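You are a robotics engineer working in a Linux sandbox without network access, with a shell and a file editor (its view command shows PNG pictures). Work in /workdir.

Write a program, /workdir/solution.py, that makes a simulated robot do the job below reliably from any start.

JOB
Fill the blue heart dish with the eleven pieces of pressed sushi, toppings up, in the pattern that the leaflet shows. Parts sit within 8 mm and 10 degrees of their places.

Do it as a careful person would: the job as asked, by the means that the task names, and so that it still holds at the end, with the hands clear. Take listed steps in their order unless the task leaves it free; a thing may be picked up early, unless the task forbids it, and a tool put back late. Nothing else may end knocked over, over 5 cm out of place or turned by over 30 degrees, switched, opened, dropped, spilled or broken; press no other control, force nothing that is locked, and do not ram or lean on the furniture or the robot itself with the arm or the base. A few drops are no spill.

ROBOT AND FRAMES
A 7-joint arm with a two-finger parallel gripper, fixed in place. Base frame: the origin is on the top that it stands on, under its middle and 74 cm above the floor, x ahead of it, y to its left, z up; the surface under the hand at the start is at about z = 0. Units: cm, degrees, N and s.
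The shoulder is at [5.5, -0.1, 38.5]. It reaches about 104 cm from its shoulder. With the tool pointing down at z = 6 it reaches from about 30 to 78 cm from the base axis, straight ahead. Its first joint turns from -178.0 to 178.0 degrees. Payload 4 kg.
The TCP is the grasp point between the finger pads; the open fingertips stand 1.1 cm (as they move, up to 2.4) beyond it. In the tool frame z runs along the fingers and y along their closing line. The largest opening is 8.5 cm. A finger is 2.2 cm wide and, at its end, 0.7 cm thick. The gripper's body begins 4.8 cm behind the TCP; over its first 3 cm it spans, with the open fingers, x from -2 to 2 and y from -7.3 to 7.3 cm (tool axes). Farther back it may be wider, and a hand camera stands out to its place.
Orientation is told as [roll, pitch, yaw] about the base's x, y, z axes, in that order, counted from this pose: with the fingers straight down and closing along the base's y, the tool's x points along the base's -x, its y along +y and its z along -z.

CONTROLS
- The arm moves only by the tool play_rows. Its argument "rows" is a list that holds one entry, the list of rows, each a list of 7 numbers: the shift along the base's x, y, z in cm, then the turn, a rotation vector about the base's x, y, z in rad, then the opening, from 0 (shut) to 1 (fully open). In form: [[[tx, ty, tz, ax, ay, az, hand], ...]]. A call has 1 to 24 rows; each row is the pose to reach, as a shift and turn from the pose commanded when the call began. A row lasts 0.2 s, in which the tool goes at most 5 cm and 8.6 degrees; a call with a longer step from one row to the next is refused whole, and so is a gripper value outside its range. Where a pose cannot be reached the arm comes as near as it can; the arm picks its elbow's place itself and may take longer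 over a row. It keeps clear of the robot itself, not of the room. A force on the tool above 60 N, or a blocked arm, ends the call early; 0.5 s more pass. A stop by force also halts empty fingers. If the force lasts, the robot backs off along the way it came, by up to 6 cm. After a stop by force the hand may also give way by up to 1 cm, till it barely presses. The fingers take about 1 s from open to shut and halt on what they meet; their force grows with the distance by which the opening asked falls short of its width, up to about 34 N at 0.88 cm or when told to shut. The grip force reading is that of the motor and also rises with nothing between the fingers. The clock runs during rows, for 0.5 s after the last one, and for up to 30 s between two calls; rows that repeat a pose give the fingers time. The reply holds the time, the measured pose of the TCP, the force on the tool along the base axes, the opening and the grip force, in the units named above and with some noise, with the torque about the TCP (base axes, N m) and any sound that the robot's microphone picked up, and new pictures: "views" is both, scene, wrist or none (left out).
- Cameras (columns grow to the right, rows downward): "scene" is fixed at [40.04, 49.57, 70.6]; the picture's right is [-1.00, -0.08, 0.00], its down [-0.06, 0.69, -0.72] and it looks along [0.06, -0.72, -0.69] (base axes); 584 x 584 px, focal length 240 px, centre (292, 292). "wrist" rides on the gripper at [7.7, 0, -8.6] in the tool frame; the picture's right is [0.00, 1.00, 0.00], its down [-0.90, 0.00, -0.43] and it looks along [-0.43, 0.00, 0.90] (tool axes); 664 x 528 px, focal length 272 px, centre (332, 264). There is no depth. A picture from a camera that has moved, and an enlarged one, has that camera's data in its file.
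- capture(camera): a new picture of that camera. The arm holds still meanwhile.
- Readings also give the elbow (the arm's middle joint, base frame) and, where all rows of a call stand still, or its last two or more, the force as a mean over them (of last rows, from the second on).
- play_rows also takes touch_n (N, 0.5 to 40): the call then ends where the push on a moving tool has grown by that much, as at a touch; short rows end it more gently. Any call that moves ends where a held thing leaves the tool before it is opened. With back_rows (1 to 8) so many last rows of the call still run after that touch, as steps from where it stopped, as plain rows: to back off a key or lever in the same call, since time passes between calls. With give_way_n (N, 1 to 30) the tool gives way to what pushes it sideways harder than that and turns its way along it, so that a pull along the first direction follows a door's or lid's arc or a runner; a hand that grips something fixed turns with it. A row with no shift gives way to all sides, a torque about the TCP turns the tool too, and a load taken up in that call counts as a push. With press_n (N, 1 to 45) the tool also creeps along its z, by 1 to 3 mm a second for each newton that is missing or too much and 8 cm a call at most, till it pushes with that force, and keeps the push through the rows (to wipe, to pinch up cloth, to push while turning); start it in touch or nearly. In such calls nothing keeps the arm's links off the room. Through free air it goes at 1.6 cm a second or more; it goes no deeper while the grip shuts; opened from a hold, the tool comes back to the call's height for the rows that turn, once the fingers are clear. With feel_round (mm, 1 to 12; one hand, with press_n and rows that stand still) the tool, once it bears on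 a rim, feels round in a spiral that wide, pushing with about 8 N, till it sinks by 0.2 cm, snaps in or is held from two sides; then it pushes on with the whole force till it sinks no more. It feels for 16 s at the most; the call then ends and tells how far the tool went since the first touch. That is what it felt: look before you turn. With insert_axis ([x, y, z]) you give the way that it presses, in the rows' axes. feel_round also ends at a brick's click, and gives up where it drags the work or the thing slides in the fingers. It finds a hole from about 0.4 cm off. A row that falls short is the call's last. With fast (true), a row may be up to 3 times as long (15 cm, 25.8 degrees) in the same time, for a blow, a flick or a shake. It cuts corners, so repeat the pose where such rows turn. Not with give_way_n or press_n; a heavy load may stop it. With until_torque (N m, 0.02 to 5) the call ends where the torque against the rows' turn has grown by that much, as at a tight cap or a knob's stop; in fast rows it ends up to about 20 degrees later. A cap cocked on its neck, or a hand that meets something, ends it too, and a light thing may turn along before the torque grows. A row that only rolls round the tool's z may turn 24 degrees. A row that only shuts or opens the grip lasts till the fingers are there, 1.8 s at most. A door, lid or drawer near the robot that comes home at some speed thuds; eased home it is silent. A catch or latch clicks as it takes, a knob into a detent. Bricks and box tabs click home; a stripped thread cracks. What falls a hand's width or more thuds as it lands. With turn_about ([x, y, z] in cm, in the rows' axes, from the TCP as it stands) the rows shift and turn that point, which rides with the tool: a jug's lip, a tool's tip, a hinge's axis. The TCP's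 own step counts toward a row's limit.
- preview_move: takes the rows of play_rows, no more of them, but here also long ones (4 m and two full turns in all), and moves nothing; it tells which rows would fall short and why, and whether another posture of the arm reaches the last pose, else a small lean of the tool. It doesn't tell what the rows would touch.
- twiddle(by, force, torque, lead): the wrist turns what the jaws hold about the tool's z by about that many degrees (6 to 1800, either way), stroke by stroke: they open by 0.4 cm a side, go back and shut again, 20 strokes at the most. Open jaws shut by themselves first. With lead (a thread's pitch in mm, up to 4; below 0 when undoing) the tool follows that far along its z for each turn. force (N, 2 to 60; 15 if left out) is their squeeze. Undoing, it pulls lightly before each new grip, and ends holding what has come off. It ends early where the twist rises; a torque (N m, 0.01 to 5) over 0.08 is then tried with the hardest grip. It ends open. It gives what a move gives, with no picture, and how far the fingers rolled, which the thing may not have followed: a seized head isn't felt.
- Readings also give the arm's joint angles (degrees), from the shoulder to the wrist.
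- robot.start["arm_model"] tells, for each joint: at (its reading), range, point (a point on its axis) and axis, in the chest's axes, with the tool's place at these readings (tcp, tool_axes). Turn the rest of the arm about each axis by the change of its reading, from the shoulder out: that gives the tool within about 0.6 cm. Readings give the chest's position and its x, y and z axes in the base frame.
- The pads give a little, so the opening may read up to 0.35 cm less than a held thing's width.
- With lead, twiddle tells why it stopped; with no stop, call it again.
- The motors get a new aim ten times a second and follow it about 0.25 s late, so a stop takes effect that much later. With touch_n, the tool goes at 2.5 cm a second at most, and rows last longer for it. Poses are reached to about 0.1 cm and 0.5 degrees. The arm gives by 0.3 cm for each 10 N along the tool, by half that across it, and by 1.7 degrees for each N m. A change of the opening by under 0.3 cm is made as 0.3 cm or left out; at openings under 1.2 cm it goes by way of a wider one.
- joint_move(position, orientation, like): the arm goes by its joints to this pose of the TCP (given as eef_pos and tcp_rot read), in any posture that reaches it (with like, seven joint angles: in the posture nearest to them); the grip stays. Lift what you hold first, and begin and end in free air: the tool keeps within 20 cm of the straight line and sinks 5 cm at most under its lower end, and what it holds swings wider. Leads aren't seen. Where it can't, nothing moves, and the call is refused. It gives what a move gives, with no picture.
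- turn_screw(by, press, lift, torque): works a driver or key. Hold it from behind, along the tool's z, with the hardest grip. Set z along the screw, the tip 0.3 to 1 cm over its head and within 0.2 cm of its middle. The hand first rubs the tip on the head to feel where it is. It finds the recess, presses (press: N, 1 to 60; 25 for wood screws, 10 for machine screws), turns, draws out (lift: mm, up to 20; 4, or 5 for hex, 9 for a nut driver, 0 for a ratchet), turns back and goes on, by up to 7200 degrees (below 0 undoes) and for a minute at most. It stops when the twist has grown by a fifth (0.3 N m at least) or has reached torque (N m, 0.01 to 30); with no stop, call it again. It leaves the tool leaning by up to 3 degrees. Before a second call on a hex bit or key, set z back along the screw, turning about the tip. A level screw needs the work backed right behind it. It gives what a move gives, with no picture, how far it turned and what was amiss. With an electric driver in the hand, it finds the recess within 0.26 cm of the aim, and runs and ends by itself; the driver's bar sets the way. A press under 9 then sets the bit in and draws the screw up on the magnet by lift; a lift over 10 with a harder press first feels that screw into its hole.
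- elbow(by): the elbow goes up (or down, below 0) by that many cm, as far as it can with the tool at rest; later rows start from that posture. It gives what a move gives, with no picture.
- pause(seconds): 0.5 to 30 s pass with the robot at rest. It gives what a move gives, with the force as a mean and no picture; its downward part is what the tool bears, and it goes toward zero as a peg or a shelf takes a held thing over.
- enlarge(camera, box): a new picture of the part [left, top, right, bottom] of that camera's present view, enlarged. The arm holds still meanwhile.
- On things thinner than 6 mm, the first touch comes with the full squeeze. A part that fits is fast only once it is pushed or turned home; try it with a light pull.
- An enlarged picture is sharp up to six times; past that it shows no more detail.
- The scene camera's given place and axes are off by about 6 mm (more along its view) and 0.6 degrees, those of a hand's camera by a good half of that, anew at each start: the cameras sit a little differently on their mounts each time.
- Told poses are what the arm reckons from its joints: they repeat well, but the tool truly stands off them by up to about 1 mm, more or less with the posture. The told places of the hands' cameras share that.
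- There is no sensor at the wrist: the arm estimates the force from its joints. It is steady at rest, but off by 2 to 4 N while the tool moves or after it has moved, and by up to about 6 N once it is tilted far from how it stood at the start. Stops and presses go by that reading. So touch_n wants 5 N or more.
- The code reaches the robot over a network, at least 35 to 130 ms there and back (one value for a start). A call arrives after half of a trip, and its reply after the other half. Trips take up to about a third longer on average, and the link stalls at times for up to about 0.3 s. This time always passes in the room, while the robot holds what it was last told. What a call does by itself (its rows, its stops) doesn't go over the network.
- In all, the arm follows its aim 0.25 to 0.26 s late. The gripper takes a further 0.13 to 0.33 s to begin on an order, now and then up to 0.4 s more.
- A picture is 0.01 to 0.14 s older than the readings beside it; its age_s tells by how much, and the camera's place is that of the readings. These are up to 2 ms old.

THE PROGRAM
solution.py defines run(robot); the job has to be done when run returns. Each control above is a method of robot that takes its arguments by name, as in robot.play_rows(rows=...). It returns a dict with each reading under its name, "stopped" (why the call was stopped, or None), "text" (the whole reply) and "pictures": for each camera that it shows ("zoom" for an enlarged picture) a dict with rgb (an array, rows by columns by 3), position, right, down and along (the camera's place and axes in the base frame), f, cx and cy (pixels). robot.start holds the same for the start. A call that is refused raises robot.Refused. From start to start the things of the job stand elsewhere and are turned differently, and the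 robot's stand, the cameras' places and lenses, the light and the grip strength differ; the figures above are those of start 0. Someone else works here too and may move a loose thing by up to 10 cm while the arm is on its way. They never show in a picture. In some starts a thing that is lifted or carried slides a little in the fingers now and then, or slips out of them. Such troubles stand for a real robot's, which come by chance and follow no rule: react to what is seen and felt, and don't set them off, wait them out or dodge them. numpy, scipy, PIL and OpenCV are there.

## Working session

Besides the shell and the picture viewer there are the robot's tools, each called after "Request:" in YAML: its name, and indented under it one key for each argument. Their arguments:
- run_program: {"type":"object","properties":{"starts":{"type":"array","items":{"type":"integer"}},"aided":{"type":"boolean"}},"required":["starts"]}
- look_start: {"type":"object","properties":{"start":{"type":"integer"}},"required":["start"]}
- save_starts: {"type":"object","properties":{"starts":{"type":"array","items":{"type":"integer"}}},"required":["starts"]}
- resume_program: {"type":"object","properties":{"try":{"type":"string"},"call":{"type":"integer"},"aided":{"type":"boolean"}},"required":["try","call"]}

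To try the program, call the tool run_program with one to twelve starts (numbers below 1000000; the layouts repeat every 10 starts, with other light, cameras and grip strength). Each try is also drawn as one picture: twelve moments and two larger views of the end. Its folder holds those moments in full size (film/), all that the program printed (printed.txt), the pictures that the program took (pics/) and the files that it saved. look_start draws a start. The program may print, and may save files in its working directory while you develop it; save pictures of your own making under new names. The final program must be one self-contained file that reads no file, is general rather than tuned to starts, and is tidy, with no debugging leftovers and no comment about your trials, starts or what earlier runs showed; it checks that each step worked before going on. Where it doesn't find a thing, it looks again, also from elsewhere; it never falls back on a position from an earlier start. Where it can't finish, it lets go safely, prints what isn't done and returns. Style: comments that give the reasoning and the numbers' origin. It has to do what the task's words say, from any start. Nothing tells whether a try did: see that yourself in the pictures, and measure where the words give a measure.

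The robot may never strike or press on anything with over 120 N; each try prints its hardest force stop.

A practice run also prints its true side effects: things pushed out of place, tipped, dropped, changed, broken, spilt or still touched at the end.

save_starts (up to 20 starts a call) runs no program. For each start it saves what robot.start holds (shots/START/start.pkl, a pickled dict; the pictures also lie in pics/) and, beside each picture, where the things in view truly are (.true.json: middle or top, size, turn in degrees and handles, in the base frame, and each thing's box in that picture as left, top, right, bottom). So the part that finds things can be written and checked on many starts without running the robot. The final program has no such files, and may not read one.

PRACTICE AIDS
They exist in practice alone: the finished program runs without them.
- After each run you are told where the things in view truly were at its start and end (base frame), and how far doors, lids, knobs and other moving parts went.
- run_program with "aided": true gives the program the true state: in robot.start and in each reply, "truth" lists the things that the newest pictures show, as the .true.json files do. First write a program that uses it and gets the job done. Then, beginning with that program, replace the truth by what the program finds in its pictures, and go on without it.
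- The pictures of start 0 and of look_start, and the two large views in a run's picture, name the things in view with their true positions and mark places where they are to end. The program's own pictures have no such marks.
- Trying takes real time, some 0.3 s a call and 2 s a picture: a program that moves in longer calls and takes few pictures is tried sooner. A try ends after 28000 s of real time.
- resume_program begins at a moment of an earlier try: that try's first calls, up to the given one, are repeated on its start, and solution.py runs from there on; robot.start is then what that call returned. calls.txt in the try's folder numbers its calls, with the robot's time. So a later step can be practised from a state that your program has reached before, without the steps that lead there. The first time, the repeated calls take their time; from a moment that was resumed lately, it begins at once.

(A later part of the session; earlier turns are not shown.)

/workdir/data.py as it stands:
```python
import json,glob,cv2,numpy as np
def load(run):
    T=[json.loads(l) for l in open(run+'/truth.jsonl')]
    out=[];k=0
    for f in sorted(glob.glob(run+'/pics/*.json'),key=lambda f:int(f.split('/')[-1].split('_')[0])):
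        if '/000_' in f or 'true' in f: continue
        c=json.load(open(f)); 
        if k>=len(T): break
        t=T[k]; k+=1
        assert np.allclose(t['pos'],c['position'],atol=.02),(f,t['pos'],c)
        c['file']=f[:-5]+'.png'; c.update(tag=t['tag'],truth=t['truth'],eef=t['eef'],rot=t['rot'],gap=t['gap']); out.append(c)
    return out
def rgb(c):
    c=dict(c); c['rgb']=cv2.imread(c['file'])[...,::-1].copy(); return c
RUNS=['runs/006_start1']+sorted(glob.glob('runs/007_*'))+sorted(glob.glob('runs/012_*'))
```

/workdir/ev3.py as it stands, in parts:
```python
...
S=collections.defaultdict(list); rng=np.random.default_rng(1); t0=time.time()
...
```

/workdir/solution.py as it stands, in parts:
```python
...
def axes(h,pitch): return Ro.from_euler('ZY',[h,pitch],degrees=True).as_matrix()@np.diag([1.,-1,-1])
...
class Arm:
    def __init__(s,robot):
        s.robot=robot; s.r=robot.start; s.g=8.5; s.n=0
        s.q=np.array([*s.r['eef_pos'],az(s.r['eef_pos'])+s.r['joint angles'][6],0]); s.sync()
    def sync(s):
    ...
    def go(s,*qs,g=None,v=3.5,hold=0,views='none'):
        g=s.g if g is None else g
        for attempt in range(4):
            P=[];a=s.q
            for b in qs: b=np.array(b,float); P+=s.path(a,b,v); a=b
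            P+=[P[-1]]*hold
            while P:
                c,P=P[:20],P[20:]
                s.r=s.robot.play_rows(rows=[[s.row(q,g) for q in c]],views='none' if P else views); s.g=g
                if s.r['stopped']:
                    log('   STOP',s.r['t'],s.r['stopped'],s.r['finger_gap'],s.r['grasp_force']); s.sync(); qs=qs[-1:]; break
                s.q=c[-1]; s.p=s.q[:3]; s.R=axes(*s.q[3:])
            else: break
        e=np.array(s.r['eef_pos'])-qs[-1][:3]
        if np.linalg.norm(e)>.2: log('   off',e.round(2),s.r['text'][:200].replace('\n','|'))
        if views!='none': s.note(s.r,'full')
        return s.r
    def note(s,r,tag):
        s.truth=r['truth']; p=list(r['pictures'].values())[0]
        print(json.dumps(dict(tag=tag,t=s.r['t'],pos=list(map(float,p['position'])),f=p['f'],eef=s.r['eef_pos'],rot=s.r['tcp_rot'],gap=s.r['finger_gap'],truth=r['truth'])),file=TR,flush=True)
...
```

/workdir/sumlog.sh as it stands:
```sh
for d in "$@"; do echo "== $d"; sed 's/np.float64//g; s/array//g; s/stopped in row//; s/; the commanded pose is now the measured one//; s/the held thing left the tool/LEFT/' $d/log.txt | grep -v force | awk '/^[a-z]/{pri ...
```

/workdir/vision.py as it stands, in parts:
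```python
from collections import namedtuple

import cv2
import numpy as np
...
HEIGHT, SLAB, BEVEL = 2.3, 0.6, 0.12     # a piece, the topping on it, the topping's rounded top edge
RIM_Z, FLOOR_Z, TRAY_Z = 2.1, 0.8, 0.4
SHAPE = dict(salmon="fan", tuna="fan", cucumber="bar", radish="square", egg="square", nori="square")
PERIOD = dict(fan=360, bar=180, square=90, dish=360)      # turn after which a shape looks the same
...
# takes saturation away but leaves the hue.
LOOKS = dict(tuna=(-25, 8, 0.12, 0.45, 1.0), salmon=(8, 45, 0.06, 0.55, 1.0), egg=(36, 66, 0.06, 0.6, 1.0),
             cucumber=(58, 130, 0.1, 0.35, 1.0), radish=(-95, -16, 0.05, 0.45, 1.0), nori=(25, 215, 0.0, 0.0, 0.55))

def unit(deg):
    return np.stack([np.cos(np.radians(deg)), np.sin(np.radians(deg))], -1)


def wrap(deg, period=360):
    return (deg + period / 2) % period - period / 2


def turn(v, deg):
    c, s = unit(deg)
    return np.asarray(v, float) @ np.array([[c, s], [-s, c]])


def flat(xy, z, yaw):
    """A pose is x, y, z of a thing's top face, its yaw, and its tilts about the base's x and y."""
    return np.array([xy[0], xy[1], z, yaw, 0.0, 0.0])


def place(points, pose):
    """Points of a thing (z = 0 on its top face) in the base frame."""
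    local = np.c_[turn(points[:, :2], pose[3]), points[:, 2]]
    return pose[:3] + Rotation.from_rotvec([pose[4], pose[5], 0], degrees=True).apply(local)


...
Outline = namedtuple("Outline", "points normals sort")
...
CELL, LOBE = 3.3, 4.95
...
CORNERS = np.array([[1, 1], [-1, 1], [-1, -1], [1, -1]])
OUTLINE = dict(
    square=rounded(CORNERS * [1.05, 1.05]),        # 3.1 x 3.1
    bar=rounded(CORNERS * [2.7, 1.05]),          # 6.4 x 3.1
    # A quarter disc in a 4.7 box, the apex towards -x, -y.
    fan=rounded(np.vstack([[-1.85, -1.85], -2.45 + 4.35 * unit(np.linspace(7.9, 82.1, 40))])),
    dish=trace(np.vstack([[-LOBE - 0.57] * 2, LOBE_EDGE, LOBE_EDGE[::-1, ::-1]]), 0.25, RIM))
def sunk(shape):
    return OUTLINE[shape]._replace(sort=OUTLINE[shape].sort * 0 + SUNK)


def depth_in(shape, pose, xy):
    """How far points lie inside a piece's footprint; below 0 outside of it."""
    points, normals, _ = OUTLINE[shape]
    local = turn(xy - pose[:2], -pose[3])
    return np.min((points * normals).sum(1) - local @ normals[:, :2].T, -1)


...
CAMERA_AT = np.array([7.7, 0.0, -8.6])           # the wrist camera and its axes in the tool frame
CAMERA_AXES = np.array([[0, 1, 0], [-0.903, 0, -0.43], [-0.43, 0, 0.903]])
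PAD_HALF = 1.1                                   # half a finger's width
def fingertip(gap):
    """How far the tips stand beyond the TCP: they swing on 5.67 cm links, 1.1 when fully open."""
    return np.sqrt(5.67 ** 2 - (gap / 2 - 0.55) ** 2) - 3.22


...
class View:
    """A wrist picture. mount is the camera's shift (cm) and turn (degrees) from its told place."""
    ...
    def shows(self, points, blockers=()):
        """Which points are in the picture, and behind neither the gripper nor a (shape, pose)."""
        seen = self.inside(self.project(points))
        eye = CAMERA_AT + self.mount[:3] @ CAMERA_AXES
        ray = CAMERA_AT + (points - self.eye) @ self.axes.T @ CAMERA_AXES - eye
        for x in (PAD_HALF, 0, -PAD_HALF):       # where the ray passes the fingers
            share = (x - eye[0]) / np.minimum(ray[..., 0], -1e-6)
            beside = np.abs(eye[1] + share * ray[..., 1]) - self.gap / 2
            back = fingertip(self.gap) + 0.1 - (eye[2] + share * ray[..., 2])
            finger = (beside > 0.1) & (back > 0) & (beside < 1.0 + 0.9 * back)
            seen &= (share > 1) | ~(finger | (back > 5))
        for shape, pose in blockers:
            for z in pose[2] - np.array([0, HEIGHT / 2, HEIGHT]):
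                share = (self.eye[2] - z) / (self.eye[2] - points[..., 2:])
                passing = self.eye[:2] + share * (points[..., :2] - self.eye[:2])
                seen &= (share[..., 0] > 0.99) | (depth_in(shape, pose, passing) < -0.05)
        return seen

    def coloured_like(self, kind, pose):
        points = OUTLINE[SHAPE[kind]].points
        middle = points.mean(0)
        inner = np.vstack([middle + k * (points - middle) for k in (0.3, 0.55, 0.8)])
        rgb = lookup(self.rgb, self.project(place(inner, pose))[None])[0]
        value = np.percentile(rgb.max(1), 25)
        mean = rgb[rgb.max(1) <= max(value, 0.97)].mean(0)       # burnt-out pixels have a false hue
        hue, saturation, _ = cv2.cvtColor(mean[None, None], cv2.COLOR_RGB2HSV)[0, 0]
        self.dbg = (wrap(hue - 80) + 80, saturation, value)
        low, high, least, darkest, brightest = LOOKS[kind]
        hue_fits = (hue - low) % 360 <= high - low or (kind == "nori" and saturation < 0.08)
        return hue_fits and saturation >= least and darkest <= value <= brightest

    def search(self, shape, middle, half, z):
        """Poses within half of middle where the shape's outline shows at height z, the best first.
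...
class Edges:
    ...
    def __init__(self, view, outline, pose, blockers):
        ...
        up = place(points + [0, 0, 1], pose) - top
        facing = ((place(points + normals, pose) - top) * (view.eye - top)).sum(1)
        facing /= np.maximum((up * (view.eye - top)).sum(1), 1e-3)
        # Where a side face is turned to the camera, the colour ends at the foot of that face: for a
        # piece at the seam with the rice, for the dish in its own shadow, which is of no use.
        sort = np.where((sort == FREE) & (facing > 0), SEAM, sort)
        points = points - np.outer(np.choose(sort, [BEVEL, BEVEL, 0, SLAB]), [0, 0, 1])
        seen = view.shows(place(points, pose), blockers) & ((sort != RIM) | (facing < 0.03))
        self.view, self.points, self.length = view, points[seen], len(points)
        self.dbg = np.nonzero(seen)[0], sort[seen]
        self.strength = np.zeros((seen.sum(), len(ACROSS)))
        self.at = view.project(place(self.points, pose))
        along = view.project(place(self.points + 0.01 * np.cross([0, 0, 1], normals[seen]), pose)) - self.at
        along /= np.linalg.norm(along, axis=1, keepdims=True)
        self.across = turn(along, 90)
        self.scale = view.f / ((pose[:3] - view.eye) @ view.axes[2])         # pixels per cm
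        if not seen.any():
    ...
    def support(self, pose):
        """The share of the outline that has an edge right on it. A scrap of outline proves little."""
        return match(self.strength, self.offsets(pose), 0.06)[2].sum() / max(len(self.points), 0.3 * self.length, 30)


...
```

View /workdir/m.png

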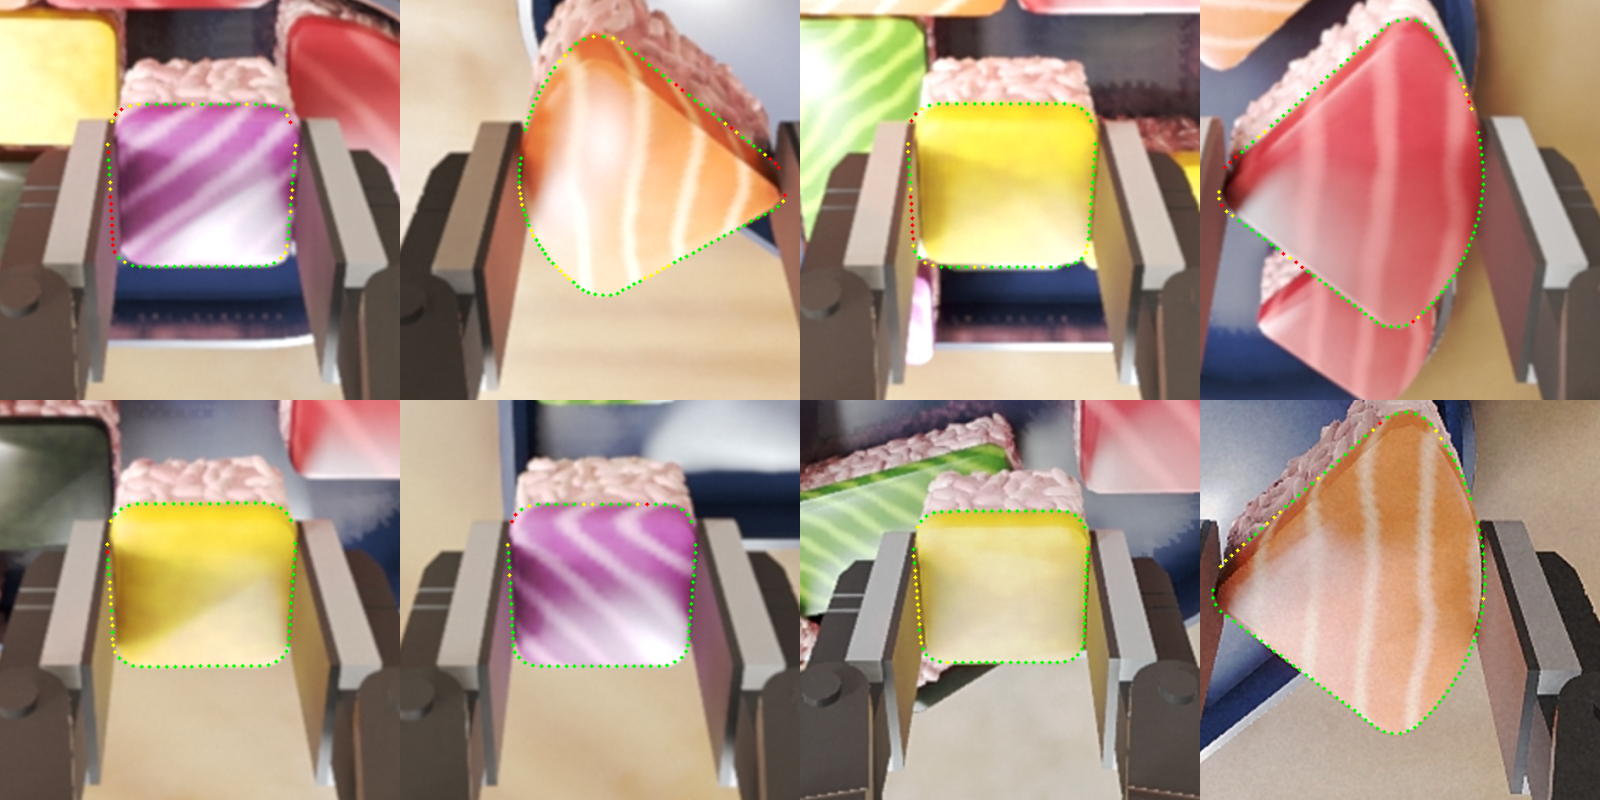

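```bash
cd /workdir
sed -i 's/for z in pose\[2\] - np.array(\[0, HEIGHT \/ 2, HEIGHT\])/for z in pose[2] - np.array([BEVEL, HEIGHT \/ 2, HEIGHT])/' vision.py
cat > job.py <<'EOF'


# ---------------------------------------------------------------- moving

# A tool pose is x, y, z of the TCP, the heading of the camera's side, and the pitch about the
# closing line, which leans the wrist towards that heading.
FULL_GAP = 8.5
AXIS = np.array([6.0, 0.0])      # where the first joint's axis meets the table
WRIST_BACK, WRIST_LEAST = 31.0, 24.8     # the wrist lies this far behind the TCP, and folds no nearer to AXIS
HIGH = 32.0                      # a TCP this high clears the leaflet (26.5)


class GiveUp(Exception):
    """The job cannot go on."""


def azimuth(xy):
    return np.degrees(np.arctan2(xy[1] - AXIS[1], xy[0] - AXIS[0]))


def tool_axes(tool):
    return Rotation.from_euler("ZY", tool[3:], degrees=True).as_matrix() * [1, -1, -1]


def wrist_from_axis(tool):
    return tool[:2] + WRIST_BACK * np.sin(np.radians(tool[4])) * unit(tool[3]) - AXIS


def in_reach(tool):
    """The pose, moved outwards as far as the wrist needs it."""
    wrist = wrist_from_axis(tool)
    return tool + [*(wrist * max(0, WRIST_LEAST / np.linalg.norm(wrist) - 1)), 0, 0, 0]


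def at_height(tool, z):
    return np.array([*tool[:2], z, *tool[3:]])


class Arm:
    """Keeps track of the commanded pose, since rows count from that and not from the measured one."""

    def __init__(self, robot):
        self.robot, self.reply = robot, robot.start
        self.gap, self.mount = FULL_GAP, np.zeros(6)
        # The last joint tells how the hand is wound up, which the orientation alone does not.
        self.tool = np.array([0, 0, 0, azimuth(robot.start["eef_pos"]) + robot.start["joint angles"][6], 0.0])
        self.take_measured_pose()

    def take_measured_pose(self):
        self.axes = Rotation.from_euler("xyz", self.reply["tcp_rot"], degrees=True).as_matrix() * [-1, 1, -1]
        heading = np.degrees(np.arctan2(self.axes[0, 1], -self.axes[1, 1]))
        self.tool = np.array([*self.reply["eef_pos"], self.tool[3] + wrap(heading - self.tool[3]),
                              -np.degrees(np.arcsin(self.axes[2, 0]))])

    def row(self, tool):
        return [*(tool[:3] - self.tool[:3]), *Rotation.from_matrix(tool_axes(tool) @ self.axes.T).as_rotvec(),
                self.gap / FULL_GAP]

    def go(self, *goals, gap=None, step=4.0, **options):
        """Moves through the goals in straight lines, step cm a row. False if something is in the way."""
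        self.gap = self.gap if gap is None else gap
        goals, stops = list(goals), 0
        while goals and stops < 5:
            path, start = [], self.tool
            for number, goal in enumerate(goals):
                count = int(max(np.linalg.norm((goal - start)[:3]) / step, np.linalg.norm((goal - start)[3:]) / 8)) + 1
                path += [(in_reach(start + (goal - start) * k / count), number) for k in range(1, count)]
                path, start = path + [(goal, number + 1)], goal
            path = path[:24]
            self.reply = self.robot.play_rows(rows=[[self.row(tool) for tool, _ in path]], **options)
            if self.reply["stopped"]:
                self.take_measured_pose()
                # With so light a grip a reported loss may be none; the next picture decides.
                if "left the tool" not in str(self.reply["stopped"]):
                    return False
                reached = min(path, key=lambda p: np.linalg.norm(p[0] - self.tool))[1]
                goals, stops = goals[min(reached, len(goals) - 1):], stops + 1
            else:
                self.tool, self.axes = path[-1][0], tool_axes(path[-1][0])
                goals = goals[path[-1][1]:]
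        return not goals

    def travel(self, goal, z, **options):
        """Goes to the goal no lower than z: first up, then across, then down."""
        z = max(z, min(self.tool[2], goal[2]))
        ways = [at_height(self.tool, z)] * int(self.tool[2] < z) + [at_height(goal, z)] * int(goal[2] < z)
        for _ in range(2):
            if self.go(*ways, goal, **options):
                return
            ways = [at_height(self.tool, z + 3), at_height(goal, z + 3)]
        raise GiveUp(f"the arm is stopped on its way ({self.reply['stopped']})")

    def grip(self, gap):
        """Sets the opening with the arm at rest; the motor's force, as a mean since it is noisy."""
        self.go(self.tool, gap=gap)
        return np.mean([self.reply["grasp_force"]] + [self.robot.pause(seconds=0.5)["grasp_force"] for _ in range(2)])

    def look(self, point=None, half=0.0):
        """The wrist picture: all of it, or enlarged to half cm around a point."""
        if point is None:
            return View(self.robot.capture(camera="wrist")["pictures"]["wrist"], self.mount, self.gap)
        lens = self.robot.start["pictures"]["wrist"]
        size = np.array(lens["rgb"].shape[1::-1])
        q = CAMERA_AXES @ ((point - self.tool[:3]) @ self.axes - CAMERA_AT)
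        radius = np.minimum(lens["f"] * half / q[2] * size / size[1], size / 2)
        middle = np.clip([lens["cx"], lens["cy"]] + lens["f"] * q[:2] / q[2], radius, size - radius)
        box = [int(v) for v in (*(middle - radius), *(middle + radius))]
        return View(self.robot.enlarge(camera="wrist", box=box)["pictures"]["zoom"], self.mount, self.gap)

    def over(self, xy, z, swing=None):
        """A pose from which the camera looks down on xy. It sees 19 degrees ahead of straight down and
        35 back to the fingers, so it stands 8 ahead. swing is its heading from the radial one."""
        if swing is None:
            swing = np.clip(self.tool[3] - azimuth(self.tool), -100, 100)
        heading = azimuth(xy) + swing
        back = CAMERA_AT[0] - (z - CAMERA_AT[2] - RIM_Z) * np.tan(np.radians(8))
        return in_reach(np.array([*(xy - back * unit(heading)), z, heading, 0.0]))


# ---------------------------------------------------------------- planning

# The leaflet's pattern in the dish's frame, in its order: four fans, two bars, five squares.
Slot = namedtuple("Slot", "kind xy yaw")
FAN = LOBE / 2 - 0.025           # a fan's middle from the lobe's: half its box and a 0.1 joint
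SLOTS = [Slot("salmon", (LOBE + FAN, -FAN), -90), Slot("salmon", (-FAN, LOBE + FAN), 90),
         Slot("tuna", (LOBE + FAN, FAN), 0), Slot("tuna", (FAN, LOBE + FAN), 0),
         Slot("cucumber", (CELL / 2, -CELL), 0), Slot("cucumber", (-CELL, CELL / 2), 90),
         Slot("radish", (-CELL, -CELL), 0), Slot("nori", (0, 0), 0),
         Slot("egg", (CELL, 0), 0), Slot("egg", (0, CELL), 0), Slot("radish", (CELL, CELL), 0)]
TOP_Z = FLOOR_Z + HEIGHT
WALL = LOBE + 0.29               # the rim's inner edge from a lobe's middle

# Where a shape is gripped, its width there, and the headings that close on it so. A fan is taken
# from its apex to the middle of its arc, for its weight lies on that line.
Hold = namedtuple("Hold", "at width sides")
HOLD = dict(fan=Hold((-0.61, -0.61), 4.5, (135, -45)), bar=Hold((0, 0), 3.1, (0, 180)),
            square=Hold((0, 0), 3.1, (0, 90, 180, 270)))
# Closed further than 1 mm under a thing's width the jaws may press with 20 N, and rice dents from
# 7 N on. 1 mm gives about 1 N, under which a heavy piece creeps down a little while it is carried.
SQUEEZE = 0.1
PLAY = 1.0                       # the jaws open this much wider than the piece
CARRY_TIPS = TOP_Z + HEIGHT + 0.3        # even a piece hanging from the very tips clears the others

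Grasp = namedtuple("Grasp", "cost side pitch depth spin")


def in_dish(dish, local):
    """A pose in the dish's frame, in the base frame."""
    return flat(dish[:2] + turn(local[:2], dish[3]), local[2], dish[3] + local[3])


def wall_room(xy):
    """How far points of the dish's frame lie inside its wall."""
    x, y = xy[..., 0], xy[..., 1]
    return np.maximum(*(np.minimum(a + WALL, WALL - np.hypot(np.maximum(a - LOBE, 0), b)) for a, b in ((x, y), (y, x))))


def best_place(number, filled):
    """The pose in the dish that shares a slot's spare room evenly between the wall, the pieces that
    are there and those still to come; and the narrowest gap to the wall or a piece that is there."""
    slot = SLOTS[number]
    points = turn(OUTLINE[SHAPE[slot.kind]].points[:, :2], slot.yaw)
    others = {k: filled.get(k, flat(s.xy, TOP_Z, s.yaw)) for k, s in enumerate(SLOTS) if k != number}

    def gaps(xy, among):
        return np.array([wall_room(xy + points).min()]
                        + [-depth_in(SHAPE[SLOTS[k].kind], others[k], xy + points).max() for k in among])

    xy = minimize(lambda xy: np.exp(-gaps(xy, others) / 0.1).sum(), slot.xy, method="Nelder-Mead",
                  options=dict(initial_simplex=slot.xy + 0.1 * CORNERS[:3], xatol=0.005, fatol=1e-3)).x
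    return flat(xy, TOP_Z, slot.yaw), gaps(xy, [k for k in others if k in filled]).min()


def tool_for(shape, pose, side, pitch, depth):
    """The tool pose that holds a piece with the fingertips depth under its top."""
    middle = pose[:2] + turn(HOLD[shape].at, pose[3])
    heading = azimuth(middle) + wrap(pose[3] + side - azimuth(middle))
    tips = np.array([*(middle - depth / 2 * np.tan(np.radians(pitch)) * unit(heading)), pose[2] - depth, heading, pitch])
    return tips - [*(tool_axes(tips)[:, 2] * fingertip(HOLD[shape].width)), 0, 0]


def dip(pitch):
    """How far a pitched fingertip's corner reaches under its middle."""
    return PAD_HALF * abs(np.sin(np.radians(pitch)))


def strain(tool):
    """The cost of a pose: a wrist too near the base, a wound-up hand, the camera towards the robot."""
    swing, reach = abs(tool[3] - azimuth(tool)), np.linalg.norm(tool[:2] - AXIS)
    return (20 * max(0, WRIST_LEAST - np.linalg.norm(wrist_from_axis(tool))) + (swing / 90) ** 4
            + 50 * (swing > 168) + 0.1 * max(0, swing - 50) * max(0, 24 - reach))


# ---------------------------------------------------------------- the job

# Places to look round from (distance from AXIS, azimuth). The first five overlap so that all
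# within easy reach is seen twice; the others serve when something is still missing.
STATIONS = [(33, a) for a in (-75, -50, -25, 0, 25)] + [(50, a) for a in (35, 15, -5, -25, -50, -75)] \
    + [(33, a) for a in (-100, -62, -37, -12, 12, 50, 75)]
SURE = 0.7                       # the support of a true outline; chance edges give less


class Job:
    def __init__(self, robot):
        self.arm = Arm(robot)
        self.dish = None
        self.filled = {}                 # slot number: pose in the dish's frame
        self.loose = {kind: [] for kind in SHAPE}        # poses of the pieces still to be fetched
        self.home = None                 # the tool pose at which the piece in the hand was picked
        self.squeeze = SQUEEZE

    # -- what stands where

    def placed(self):
        return [(SHAPE[SLOTS[k].kind], in_dish(self.dish, local)) for k, local in self.filled.items()]

    def is_known(self, pose):
        known = [p for _, p in self.placed()] + sum(self.loose.values(), [])
        return any(np.linalg.norm(pose[:3] - p[:3]) < 1.5 for p in known)

    def wanted(self, kind):
        """The free slots for a kind of piece."""
        return [k for k, slot in enumerate(SLOTS) if slot.kind == kind and k not in self.filled]

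    def lowest_tips(self, shape, pose, side):
        """How far down the open fingers can go beside a piece: to just over what lies under them."""
        inner = HOLD[shape].width / 2
        feet = np.array([[x, s * y] for x in np.linspace(-PAD_HALF, PAD_HALF, 5) for s in (-1, 1)
                         for y in np.linspace(inner, inner + PLAY / 2 + 0.9, 4)])
        feet = pose[:2] + turn(HOLD[shape].at + turn(feet, side), pose[3])
        things = self.placed() + [(SHAPE[kind], p) for kind, poses in self.loose.items() for p in poses]
        tops = [p[2] for s, p in things if np.linalg.norm(p[:2] - pose[:2]) > 1 and depth_in(s, p, feet).max() > -0.2]
        room = wall_room(turn(feet - self.dish[:2], -self.dish[3]))
        return max(tops + [RIM_Z * ((room < 0.25) & (room > -0.6)).any(), FLOOR_Z]) + 0.13

    def stations(self, near):
        """Pictures from high up, one after another: the five main ones first, or those nearest a place."""
        arm = self.arm
        spots = [AXIS + r * unit(a) for r, a in STATIONS]
        if near is not None:
            spots.sort(key=lambda xy: np.linalg.norm(xy - near))
        elif azimuth(arm.tool) > STATIONS[2][1]:
            spots[:5] = spots[4::-1]
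        swing = 90 if arm.tool[3] > azimuth(arm.tool) else -90       # the picture's long side lies radially
        for xy in spots:
            arm.travel(arm.over(xy, HIGH, swing), HIGH, gap=FULL_GAP, step=4.5)
            yield arm.look()

    def find_dish(self, near=None):
        """Looks round until two views agree on the dish, as they do not on its picture in the leaflet."""
        views, sightings = [], []
        for view in self.stations(near):
            views.append(view)
            for start in view.search("dish", view.eye[:2], 22, RIM_Z)[:1]:
                pose, support = snap([view], OUTLINE["dish"], start, [0.25, 0.25, 0.5, 1.5, 0, 0])
                if support > 0.55:
                    sightings.append(start)
            for a, b in combinations(sightings[::-1], 2):
                if np.linalg.norm(a[:2] - b[:2]) < 2 and abs(wrap(a[3] - b[3])) < 10:
                    self.dish = a
                    return views
        raise GiveUp("the dish is not to be found")

    def calibrate(self):
        """Finds the camera's true mount from the dish, seen from two sides, two heights and aside."""
        arm = self.arm
        for _ in range(3):
            middle, views = self.dish_middle(), []
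            swing = 90 if arm.tool[3] > azimuth(arm.tool) else -90
            for aside, z, share in ((9, 28, 1), (-9, 28, 1), (0, 15, 1), (0, 17, 0), (0, 15, -1)):
                xy = middle[:2] + aside * unit(azimuth(middle) + 90) * np.sign(swing) + (aside != 0) * 0
                arm.travel(arm.over(xy, z, swing * share), z)
                views.append(arm.look(middle, 12))
            mount, dish, misfit = fit_mount(views, self.dish)
            if misfit < 0.1:             # more means that the dish was moved meanwhile
                arm.mount[:], self.dish = mount, dish
                return
            self.find_dish(middle[:2])
        raise GiveUp("the views of the dish do not agree")

    def dish_middle(self):
        return place(np.array([[1.5, 1.5, 0]]), self.dish)[0]

    def survey(self, near=None, views=()):
        """Looks round until each free slot has a piece. A piece counts once two views agree on it
        at a piece's height, which those printed on the upright leaflet never do."""
        seen = []
        for view in chain(views, self.stations(near)):
            short = [kind for kind in SHAPE if len(self.loose[kind]) < len(self.wanted(kind))]
            for shape in {SHAPE[kind] for kind in short}:
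                for start in view.search(shape, view.eye[:2], 32, TRAY_Z + HEIGHT)[:25] if seen else ():
                    kinds = [k for k in short if SHAPE[k] == shape and view.coloured_like(k, start)]
                    others = [v for v in seen if v.shows(place(OUTLINE[shape].points, start)).all()
                              and np.linalg.norm(v.eye - view.eye) > 6]
                    if not kinds or not others or self.is_known(start):
                        continue
                    other = min(others, key=lambda v: np.linalg.norm(v.eye[:2] - start[:2]))
                    pose, support = snap([view, other], OUTLINE[shape], start, [0.15, 0.15, 0.25, 3, 0, 0])
                    if support > SURE and HEIGHT - 0.3 < pose[2] < TOP_Z + 0.3 and other.coloured_like(kinds[0], pose):
                        self.loose[kinds[0]].append(pose)
            seen.append(view)
            if all(len(self.loose[kind]) >= len(self.wanted(kind)) for kind in SHAPE):
                return

    def inspect(self):
        """Measures the dish and the pieces in it from above. A slot is filled if its piece shows level in it."""
        arm = self.arm
        for _ in range(4):
            arm.travel(arm.over(self.dish_middle()[:2], 16), 10)
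            view = arm.look(self.dish_middle(), 11.5)
            dish, support = snap([view], OUTLINE["dish"], self.dish, [0.25, 0.25, 0, 1.5, 0, 0], self.placed())
            if support > SURE:
                break
            self.find_dish(self.dish[:2])
        else:
            raise GiveUp("the dish does not show clearly")
        self.dish, self.filled = dish, {}
        for number, (kind, xy, yaw) in enumerate(SLOTS):
            start = in_dish(dish, flat(xy, TOP_Z, yaw))
            pose, support = snap([view], sunk(SHAPE[kind]), start, [0.3, 0.3, 0, 4, 0, 0])
            local = flat(turn(pose[:2] - dish[:2], -dish[3]), TOP_Z, pose[3] - dish[3])
            if support > SURE and view.coloured_like(kind, pose, burnt=True) \
                    and np.linalg.norm(local[:2] - xy) < 0.6 and abs(local[3] - yaw) < 8:
                self.filled[number] = local

    # -- fetching a piece

    def plan(self, number, pose):
        """The easiest grasp that takes a piece to a slot. The pitch stays, so that the piece stays level."""
        slot = SLOTS[number]
        shape = SHAPE[slot.kind]
        target = in_dish(self.dish, flat(slot.xy, TOP_Z, slot.yaw))
        grasps = []
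        for side, spin in product(HOLD[shape].sides, range(0, 360, PERIOD[shape])):
            end = target + [0, 0, 0, spin, 0, 0]
            # A deep grip is the safer, but where the tips must stay over the neighbours the piece
            # has that much further to drop. Squares are light and hold at less.
            deepest = 1.6 if self.lowest_tips(shape, end, side) < TOP_Z else 1.15 if shape == "square" else 1.35
            room = pose[2] - self.lowest_tips(shape, pose, side)
            for pitch in range(-22, 23, 2):
                depth = min(deepest, room - dip(pitch))
                cost = sum(strain(tool_for(shape, p, side, pitch, depth)) for p in (pose, end))
                cost += abs(pitch) / 2 + 10 * (deepest - depth) + 100 * (depth < 0.6)
                grasps.append(Grasp(cost, side, pitch, depth, spin))
        return min(grasps)

    def choose(self, number):
        """Takes the loose piece off the list that suits the slot, and leaves the other slot a good one."""
        kind = SLOTS[number].kind
        poses, later = self.loose[kind], [k for k in self.wanted(kind) if k != number]
        costs = [self.plan(number, pose).cost
                 + min((self.plan(k, p).cost for k in later for p in poses if p is not pose), default=0) for pose in poses]
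        return poses.pop(int(np.argmin(costs)))

    def spot(self, view, kind, near, half):
        """The loose piece of that kind that shows nearest to a pose, or None."""
        shape = SHAPE[kind]
        for start in sorted(view.search(shape, near[:2], half, near[2])[:12], key=lambda p: np.linalg.norm(p[:2] - near[:2])):
            if view.coloured_like(kind, start, burnt=half < 3) and not self.is_known(start):
                pose, support = snap([view], OUTLINE[shape], start, [0.15, 0.15, 0.25, 3, 0, 0], self.placed())
                if support > SURE:
                    return pose
        return None

    def close_in(self, number, pose):
        """Comes to rest just over a piece. Someone may be moving it, so it has to show at the same
        place from further up and from there. Returns its pose and the grasp, or None."""
        arm, kind = self.arm, SLOTS[number].kind
        shape = SHAPE[kind]
        for _ in range(6):
            grasp = self.plan(number, pose)
            tool = in_reach(tool_for(shape, pose, *grasp[1:4]))
            arm.travel(tool + [0, 0, 11, 0, 0], 10, gap=FULL_GAP)
            before, pose = pose, self.spot(arm.look(), kind, pose, 10.5)
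            if pose is None:
                return None
            if np.linalg.norm(pose[:2] - before[:2]) > 1:
                continue
            grasp = self.plan(number, pose)
            if grasp.cost > 50:
                raise GiveUp(f"the fingers cannot get at a {kind} piece")
            arm.travel(tool_for(shape, pose, *grasp[1:4]) + [0, 0, 4, 0, 0], 0, gap=HOLD[shape].width + PLAY)
            closer = self.spot(arm.look(pose[:3], 5), kind, pose, 2)
            if closer is not None and np.linalg.norm(closer[:2] - pose[:2]) < 0.4:
                closer[3] = pose[3] + wrap(closer[3] - pose[3], PERIOD[shape])
                return closer, grasp
        return None

    def pick(self, shape, pose, grasp):
        """Closes on the piece until the motor feels it. Returns the depth of the grip, or None."""
        arm, width = self.arm, HOLD[shape].width
        tool = tool_for(shape, pose, *grasp[1:4])
        arm.go(tool + [0, 0, grasp.depth + 0.5, 0, 0], step=2)
        if not arm.go(tool, step=1, touch_n=8):          # a tray's rim, say
            arm.go(arm.tool + [0, 0, 0.4, 0, 0], step=1)
        depth = grasp.depth - (arm.tool[2] - tool[2])
        for _ in range(6 if depth > 0.6 else 0):
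            if arm.grip(width - self.squeeze) > 0.35:    # empty jaws read 0.1 N
                self.home = arm.tool
                return depth
            self.squeeze += 0.05
            arm.go(arm.tool, gap=width + PLAY)           # the jaws make no steps under 0.3
        return None

    # -- setting it in

    def in_hand(self, view, kind, expected, side):
        """The held piece's pose, or None. The pads keep it centred; it mainly slides down, and may turn."""
        shape, ahead, across = SHAPE[kind], unit(self.arm.tool[3]), unit(self.arm.tool[3] + 90)
        points, normals, sort = OUTLINE[shape]
        line = np.r_[unit(side + 90), 0]
        narrowed = points - np.outer((points - [*HOLD[shape].at, 0]) @ line, line) * (1 - self.arm.gap / HOLD[shape].width)
        spread = [[*(0.1 * ahead), 0, 0, 0, 0], [*(0.06 * across), 0, 0, 0, 0], [0, 0, 0.45, 0, 0, 0],
                  [0, 0, 0, 3, 0, 0], [0, 0, 0, 0, *(2 * across)]]
        pose, support = snap([view], Outline(narrowed, normals, sort), expected, spread)
        return pose if support > 0.6 and view.coloured_like(kind, pose, burnt=True) else None

    def dish_under_hand(self, view, held):
        """The dish's pose from what shows of its rim and its pieces, or None if it has been moved."""
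        parts = [OUTLINE["dish"]]
        for number, local in self.filled.items():
            points, normals, sort = OUTLINE[SHAPE[SLOTS[number].kind]]
            parts.append((place(points, local - [0, 0, RIM_Z, 0, 0, 0]), place(normals, local * [0, 0, 0, 1, 0, 0]), sort))
        whole = Outline(*map(np.concatenate, zip(*parts)))
        dish, support = snap([view], whole, self.dish, [0.08, 0.08, 0, 0.3, 0, 0], self.placed() + [held])
        return dish if support > 0.5 else None

    def set_in(self, number, pose, grasp, depth):
        """Carries the held piece to its slot and lets go. False if it is still held, or was lost."""
        arm, kind = self.arm, SLOTS[number].kind
        shape = SHAPE[kind]
        local, _ = best_place(number, self.filled)
        local[3] += grasp.spin
        expected = in_dish(self.dish, local)
        expected[2] = CARRY_TIPS + dip(grasp.pitch) + depth
        hover = tool_for(shape, expected, grasp.side, grasp.pitch, depth)
        arm.go(arm.tool + [0, 0, 1, 0, 0], step=1)
        arm.travel(hover, hover[2], step=3)
        view = arm.look(expected[:3] + [*(1.5 * unit(hover[3])), 0], 8)
        held = self.in_hand(view, kind, expected - [0, 0, 0.25, 0, 0, 0], grasp.side)
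        if held is None:
            return False
        dish = self.dish_under_hand(view, (shape, held))
        if dish is None:
            return False
        target = in_dish(dish, local)
        twist = target[3] - held[3]
        tips = self.lowest_tips(shape, target, grasp.side)
        down = min(CARRY_TIPS - max(tips, RIM_Z + 0.13), held[2] - TOP_Z - 0.1)
        above = np.array([*(target[:2] + turn(hover[:2] - held[:2], twist)), hover[2] - 0.1, hover[3] + twist, hover[4]])
        arm.go(above, step=1)
        arm.go(at_height(above, hover[2] - down), step=0.6)
        # A piece that has caught on something is pushed up or tilted in the fingers.
        expected = flat(target[:2], held[2] - down, target[3])
        lowered = self.in_hand(arm.look(expected[:3], 5), kind, expected, grasp.side)
        if lowered is None or lowered[2] > expected[2] + 0.3 or np.linalg.norm(lowered[:2] - expected[:2]) > 0.3:
            arm.go(above, step=1)
            return False
        arm.go(arm.tool, arm.tool, gap=HOLD[shape].width + 0.7)
        self.home = None
        arm.go(above, step=1.5)
        return True

    def put_back(self):
        """Sets down whatever is still in the hand where it was picked."""
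        if self.home is not None:
            arm, home, self.home = self.arm, self.home, None
            arm.travel(home + [0, 0, 2, 0, 0], max(arm.tool[2], home[2] + 4.5), step=3)
            arm.go(home + [0, 0, 0.1, 0, 0], step=0.6, touch_n=8)
            arm.go(arm.tool, arm.tool, gap=min(arm.gap + PLAY, FULL_GAP))
            arm.go(home + [0, 0, 4, 0, 0], step=2)

    def fill(self, number):
        """One attempt at a slot."""
        kind = SLOTS[number].kind
        if not self.loose[kind]:
            self.survey(self.arm.tool[:2])
        if not self.loose[kind]:
            raise GiveUp(f"no {kind} piece is to be found")
        found = self.close_in(number, self.choose(number))
        if found is None:
            return
        pose, grasp = found
        depth = self.pick(SHAPE[kind], pose, grasp)
        if depth is None or not self.set_in(number, pose, grasp, depth):
            self.put_back()
            self.loose[kind].append(pose)
            self.squeeze += 0.03
        self.inspect()

    def work(self):
        views = self.find_dish()
        self.calibrate()
        self.inspect()
        self.survey(views=views)
        for number in range(len(SLOTS)):
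            self.squeeze = SQUEEZE
            for _ in range(6):
                if number not in self.filled:
                    self.fill(number)
            if number not in self.filled:
                raise GiveUp(f"a {SLOTS[number].kind} piece does not go in")


def run(robot):
    job = Job(robot)
    try:
        job.work()
    except (GiveUp, robot.Refused) as reason:
        print("Stopped:", reason)
        job.put_back()
    job.arm.go(at_height(job.arm.tool, max(job.arm.tool[2], 16)))
    missing = [slot.kind for number, slot in enumerate(SLOTS) if number not in job.filled]
    print("Not in place: " + ", ".join(missing) if missing else "All eleven pieces are in place.")
EOF
python3 - <<'EOF'
s=open('/workdir/vision.py').read()
s=s.replace("from collections import namedtuple\n","from collections import namedtuple\nfrom itertools import chain, combinations, product\n")
s=s.replace("    def coloured_like(self, kind, pose):\n",'    def coloured_like(self, kind, pose, burnt=False):\n        """Whether the top at a pose has that topping\'s colour; with burnt, an overexposed one passes."""\n')
s=s.replace("        return hue_fits and saturation >= least and darkest <= value <= brightest","        return darkest <= value <= brightest and (hue_fits and saturation >= least or burnt and value > 0.97)")
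s=s.replace("max(len(self.points), 0.3 * self.length, 30)","max(len(self.points), 40)").replace("self.view, self.points, self.length = view, points[seen], len(points)","self.view, self.points = view, points[seen]")
s=s.replace("cucumber=(58, 130, 0.1, 0.35, 1.0), radish=(-95, -16, 0.05, 0.45, 1.0)","cucumber=(58, 130, 0.1, 0.3, 1.0), radish=(-95, -16, 0.05, 0.35, 1.0)").replace("tuna=(-25, 8, 0.12, 0.45, 1.0), salmon=(8, 45, 0.06, 0.55, 1.0), egg=(36, 66, 0.06, 0.6, 1.0)","tuna=(-25, 8, 0.12, 0.4, 1.0), salmon=(8, 45, 0.06, 0.5, 1.0), egg=(36, 66, 0.06, 0.55, 1.0)")
open('/workdir/vision.py','w').write(s)
EOF
cat > debug.py <<'EOF'


# ---- dev logging
import sys,time,traceback
np.set_printoptions(precision=2,suppress=True,linewidth=220)
LOG=open('log.txt','w'); CTX={'n':0,'truth':None,'t':0,'job':None}
def log(*a): print('%5.1f #%d'%(CTX['t'],CTX['n']),*a,file=LOG,flush=True)
class Spy:
    def __init__(s,r): s.r=r; s.start=r.start; s.Refused=r.Refused
    def __getattr__(s,n):
        def f(**k):
            r=getattr(s.r,n)(**k); CTX['n']+=1; CTX['t']=r.get('t',CTX['t'])
            if r.get('truth'): CTX['truth']=r['truth']
            if r.get('stopped'): log('  STOP',str(r['stopped'])[:70],r.get('eef_pos'),r.get('finger_gap'),r.get('grasp_force'))
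            return r
        return f
def tru(p):
    T=[t for t in CTX['truth'] or [] if 'sushi' in t['name'] and t['name'].split()[0] in SHAPE]
    if not T or p is None: return ''
    t=min(T,key=lambda t:np.linalg.norm(np.array([*t['centre'][:2],t['foot_top_z'][1]])-p[:3]))
    return 'err %s tilt %d'%(np.array([*(p[:2]-t['centre'][:2]),p[2]-t['foot_top_z'][1],wrap(p[3]-t['yaw'],90)]),t['tilt'])
_snap=snap; SN=[]
def snap(*a,**k):
    r=_snap(*a,**k); SN.append((a[2],*r)); return r
_fm=fit_mount
def fit_mount(*a):
    r=_fm(*a); log('mount',r[0],r[1][:4],'%.3f'%r[2],np.array([s[2] for s in SN[-5:]])); return r
def spy(cls,name,show):
    f=getattr(cls,name)
    def g(self,*a,**k):
        n=len(SN); t=time.time(); r=f(self,*a,**k); m=show(self,a,r,SN[n:])
        if m: log(name,*m)
        return r
    setattr(cls,name,g)
spy(Job,'find_dish',lambda s,a,r,sn:(s.dish[:4],len(r),np.array([x[2] for x in sn])))
spy(Job,'survey',lambda s,a,r,sn:({k:[p[:3].round(1).tolist() for p in v] for k,v in s.loose.items()},np.sort([x[2] for x in sn])[::-1][:18]))
def insp(s,a,r,sn):
    new=[k for k in s.filled if k not in CTX.get('old',{})]; old=CTX.get('old',{}); CTX['old']=dict(s.filled)
    out=['dish q%.2f'%sn[-12][2] if len(sn)>11 else '',(sn[-12][1]-sn[-12][0])[[0,1,3]] if len(sn)>11 else '','q',' '.join(('%d' if k in s.filled else '(%d)')%(100*x[2]) for k,x in enumerate(sn[-11:]))]
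    for k in new:
        aim=CTX.get('aim',(None,None)); d=s.filled[k]-(aim[1] if aim[0]==k else flat(SLOTS[k].xy,TOP_Z,SLOTS[k].yaw))
        out+=['NEW',k,np.array([*d[:2],wrap(d[3],90)]),'tool',turn(d[:2],s.dish[3]-CTX.get('h',0)),tru(in_dish(s.dish,s.filled[k]))]
    for k in old:
        if k not in s.filled: out+=['GONE',k]
        elif np.linalg.norm((old[k]-s.filled[k])[:2])>.12: out+=['shift',k,(s.filled[k]-old[k])[:2]]
    return out
spy(Job,'inspect',insp)
spy(Job,'spot',lambda s,a,r,sn:(a[1],a[3],'NONE',np.array([x[2] for x in sn])) if r is None else None if a[3]>3 and np.linalg.norm((r-a[2])[:2])<.3 and sn[-1][2]>.8 else (a[1],'d',(r-a[2])[:3],'q%.2f'%sn[-1][2],tru(r)))
spy(Job,'close_in',lambda s,a,r,sn:(a[0],None) if r is None else (a[0],r[0][:4],np.array(r[1])))
spy(Arm,'grip',lambda s,a,r,sn:('%.2f -> %.2f %.2f N'%(a[0],s.reply['finger_gap'],r),))
def ih(s,a,r,sn):
    CTX['h']=s.arm.tool[3]; d=sn[-1][1]-a[2]; h=s.arm.tool[3]
    return ('LOST' if r is None else '',np.array([*turn(d[:2],-h),d[2],d[3],turn(d[4:],-h)[1]]),'q%.2f'%sn[-1][2],tru(r))
spy(Job,'in_hand',ih)
spy(Job,'dish_under_hand',lambda s,a,r,sn:('MOVED' if r is None else '',(sn[-1][1]-sn[-1][0])[[0,1,3]],'q%.2f'%sn[-1][2]))
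spy(Job,'put_back',lambda s,a,r,sn:('',))
_bp=best_place
def best_place(n,f):
    r=_bp(n,f); CTX['aim']=(n,r[0].copy()); log('aim',n,r[0][:2]-SLOTS[n].xy,'gap %.2f'%r[1]); return r
_run=run
def run(robot):
    t=time.time()
    try: _run(Spy(robot))
    except Exception: log(traceback.format_exc()); raise
    log('real %.0f s'%(time.time()-t))
EOF
cat > build.sh <<'EOF'
cd /workdir
if [ "$1" = dev ]; then cat vision.py job.py debug.py > solution.py; else cat vision.py job.py | grep -v 'self\.dbg' > solution.py; fi
python3 -c "import ast;ast.parse(open('solution.py').read())"
EOF
bash build.sh dev; python3 - <<'EOF'
import os; os.chdir('/tmp')
import sys; sys.path.insert(0,'/workdir')
import solution as S, time
f={}
for n in range(11):
    t=time.time(); p,g=S.best_place(n,f); f[n]=p; print(n,p[:2]-S.SLOTS[n].xy,round(g,2),round(time.time()-t,2))
EOF
```

```text
0 [ 0.12 -0.09] 0.25 0.03
1 [-0.09  0.12] 0.25 0.03
2 [0.12 0.05] 0.26 0.03
3 [0.05 0.13] 0.26 0.02
4 [ 0.06 -0.13] 0.27 0.03
5 [-0.13  0.06] 0.27 0.03
6 [-0.1 -0.1] 0.3 0.03
7 [-0.06 -0.06] 0.28 0.02
8 [-0.   -0.06] 0.28 0.03
9 [-0.06 -0.  ] 0.28 0.02
10 [0.03 0.03] 0.31 0.03
```

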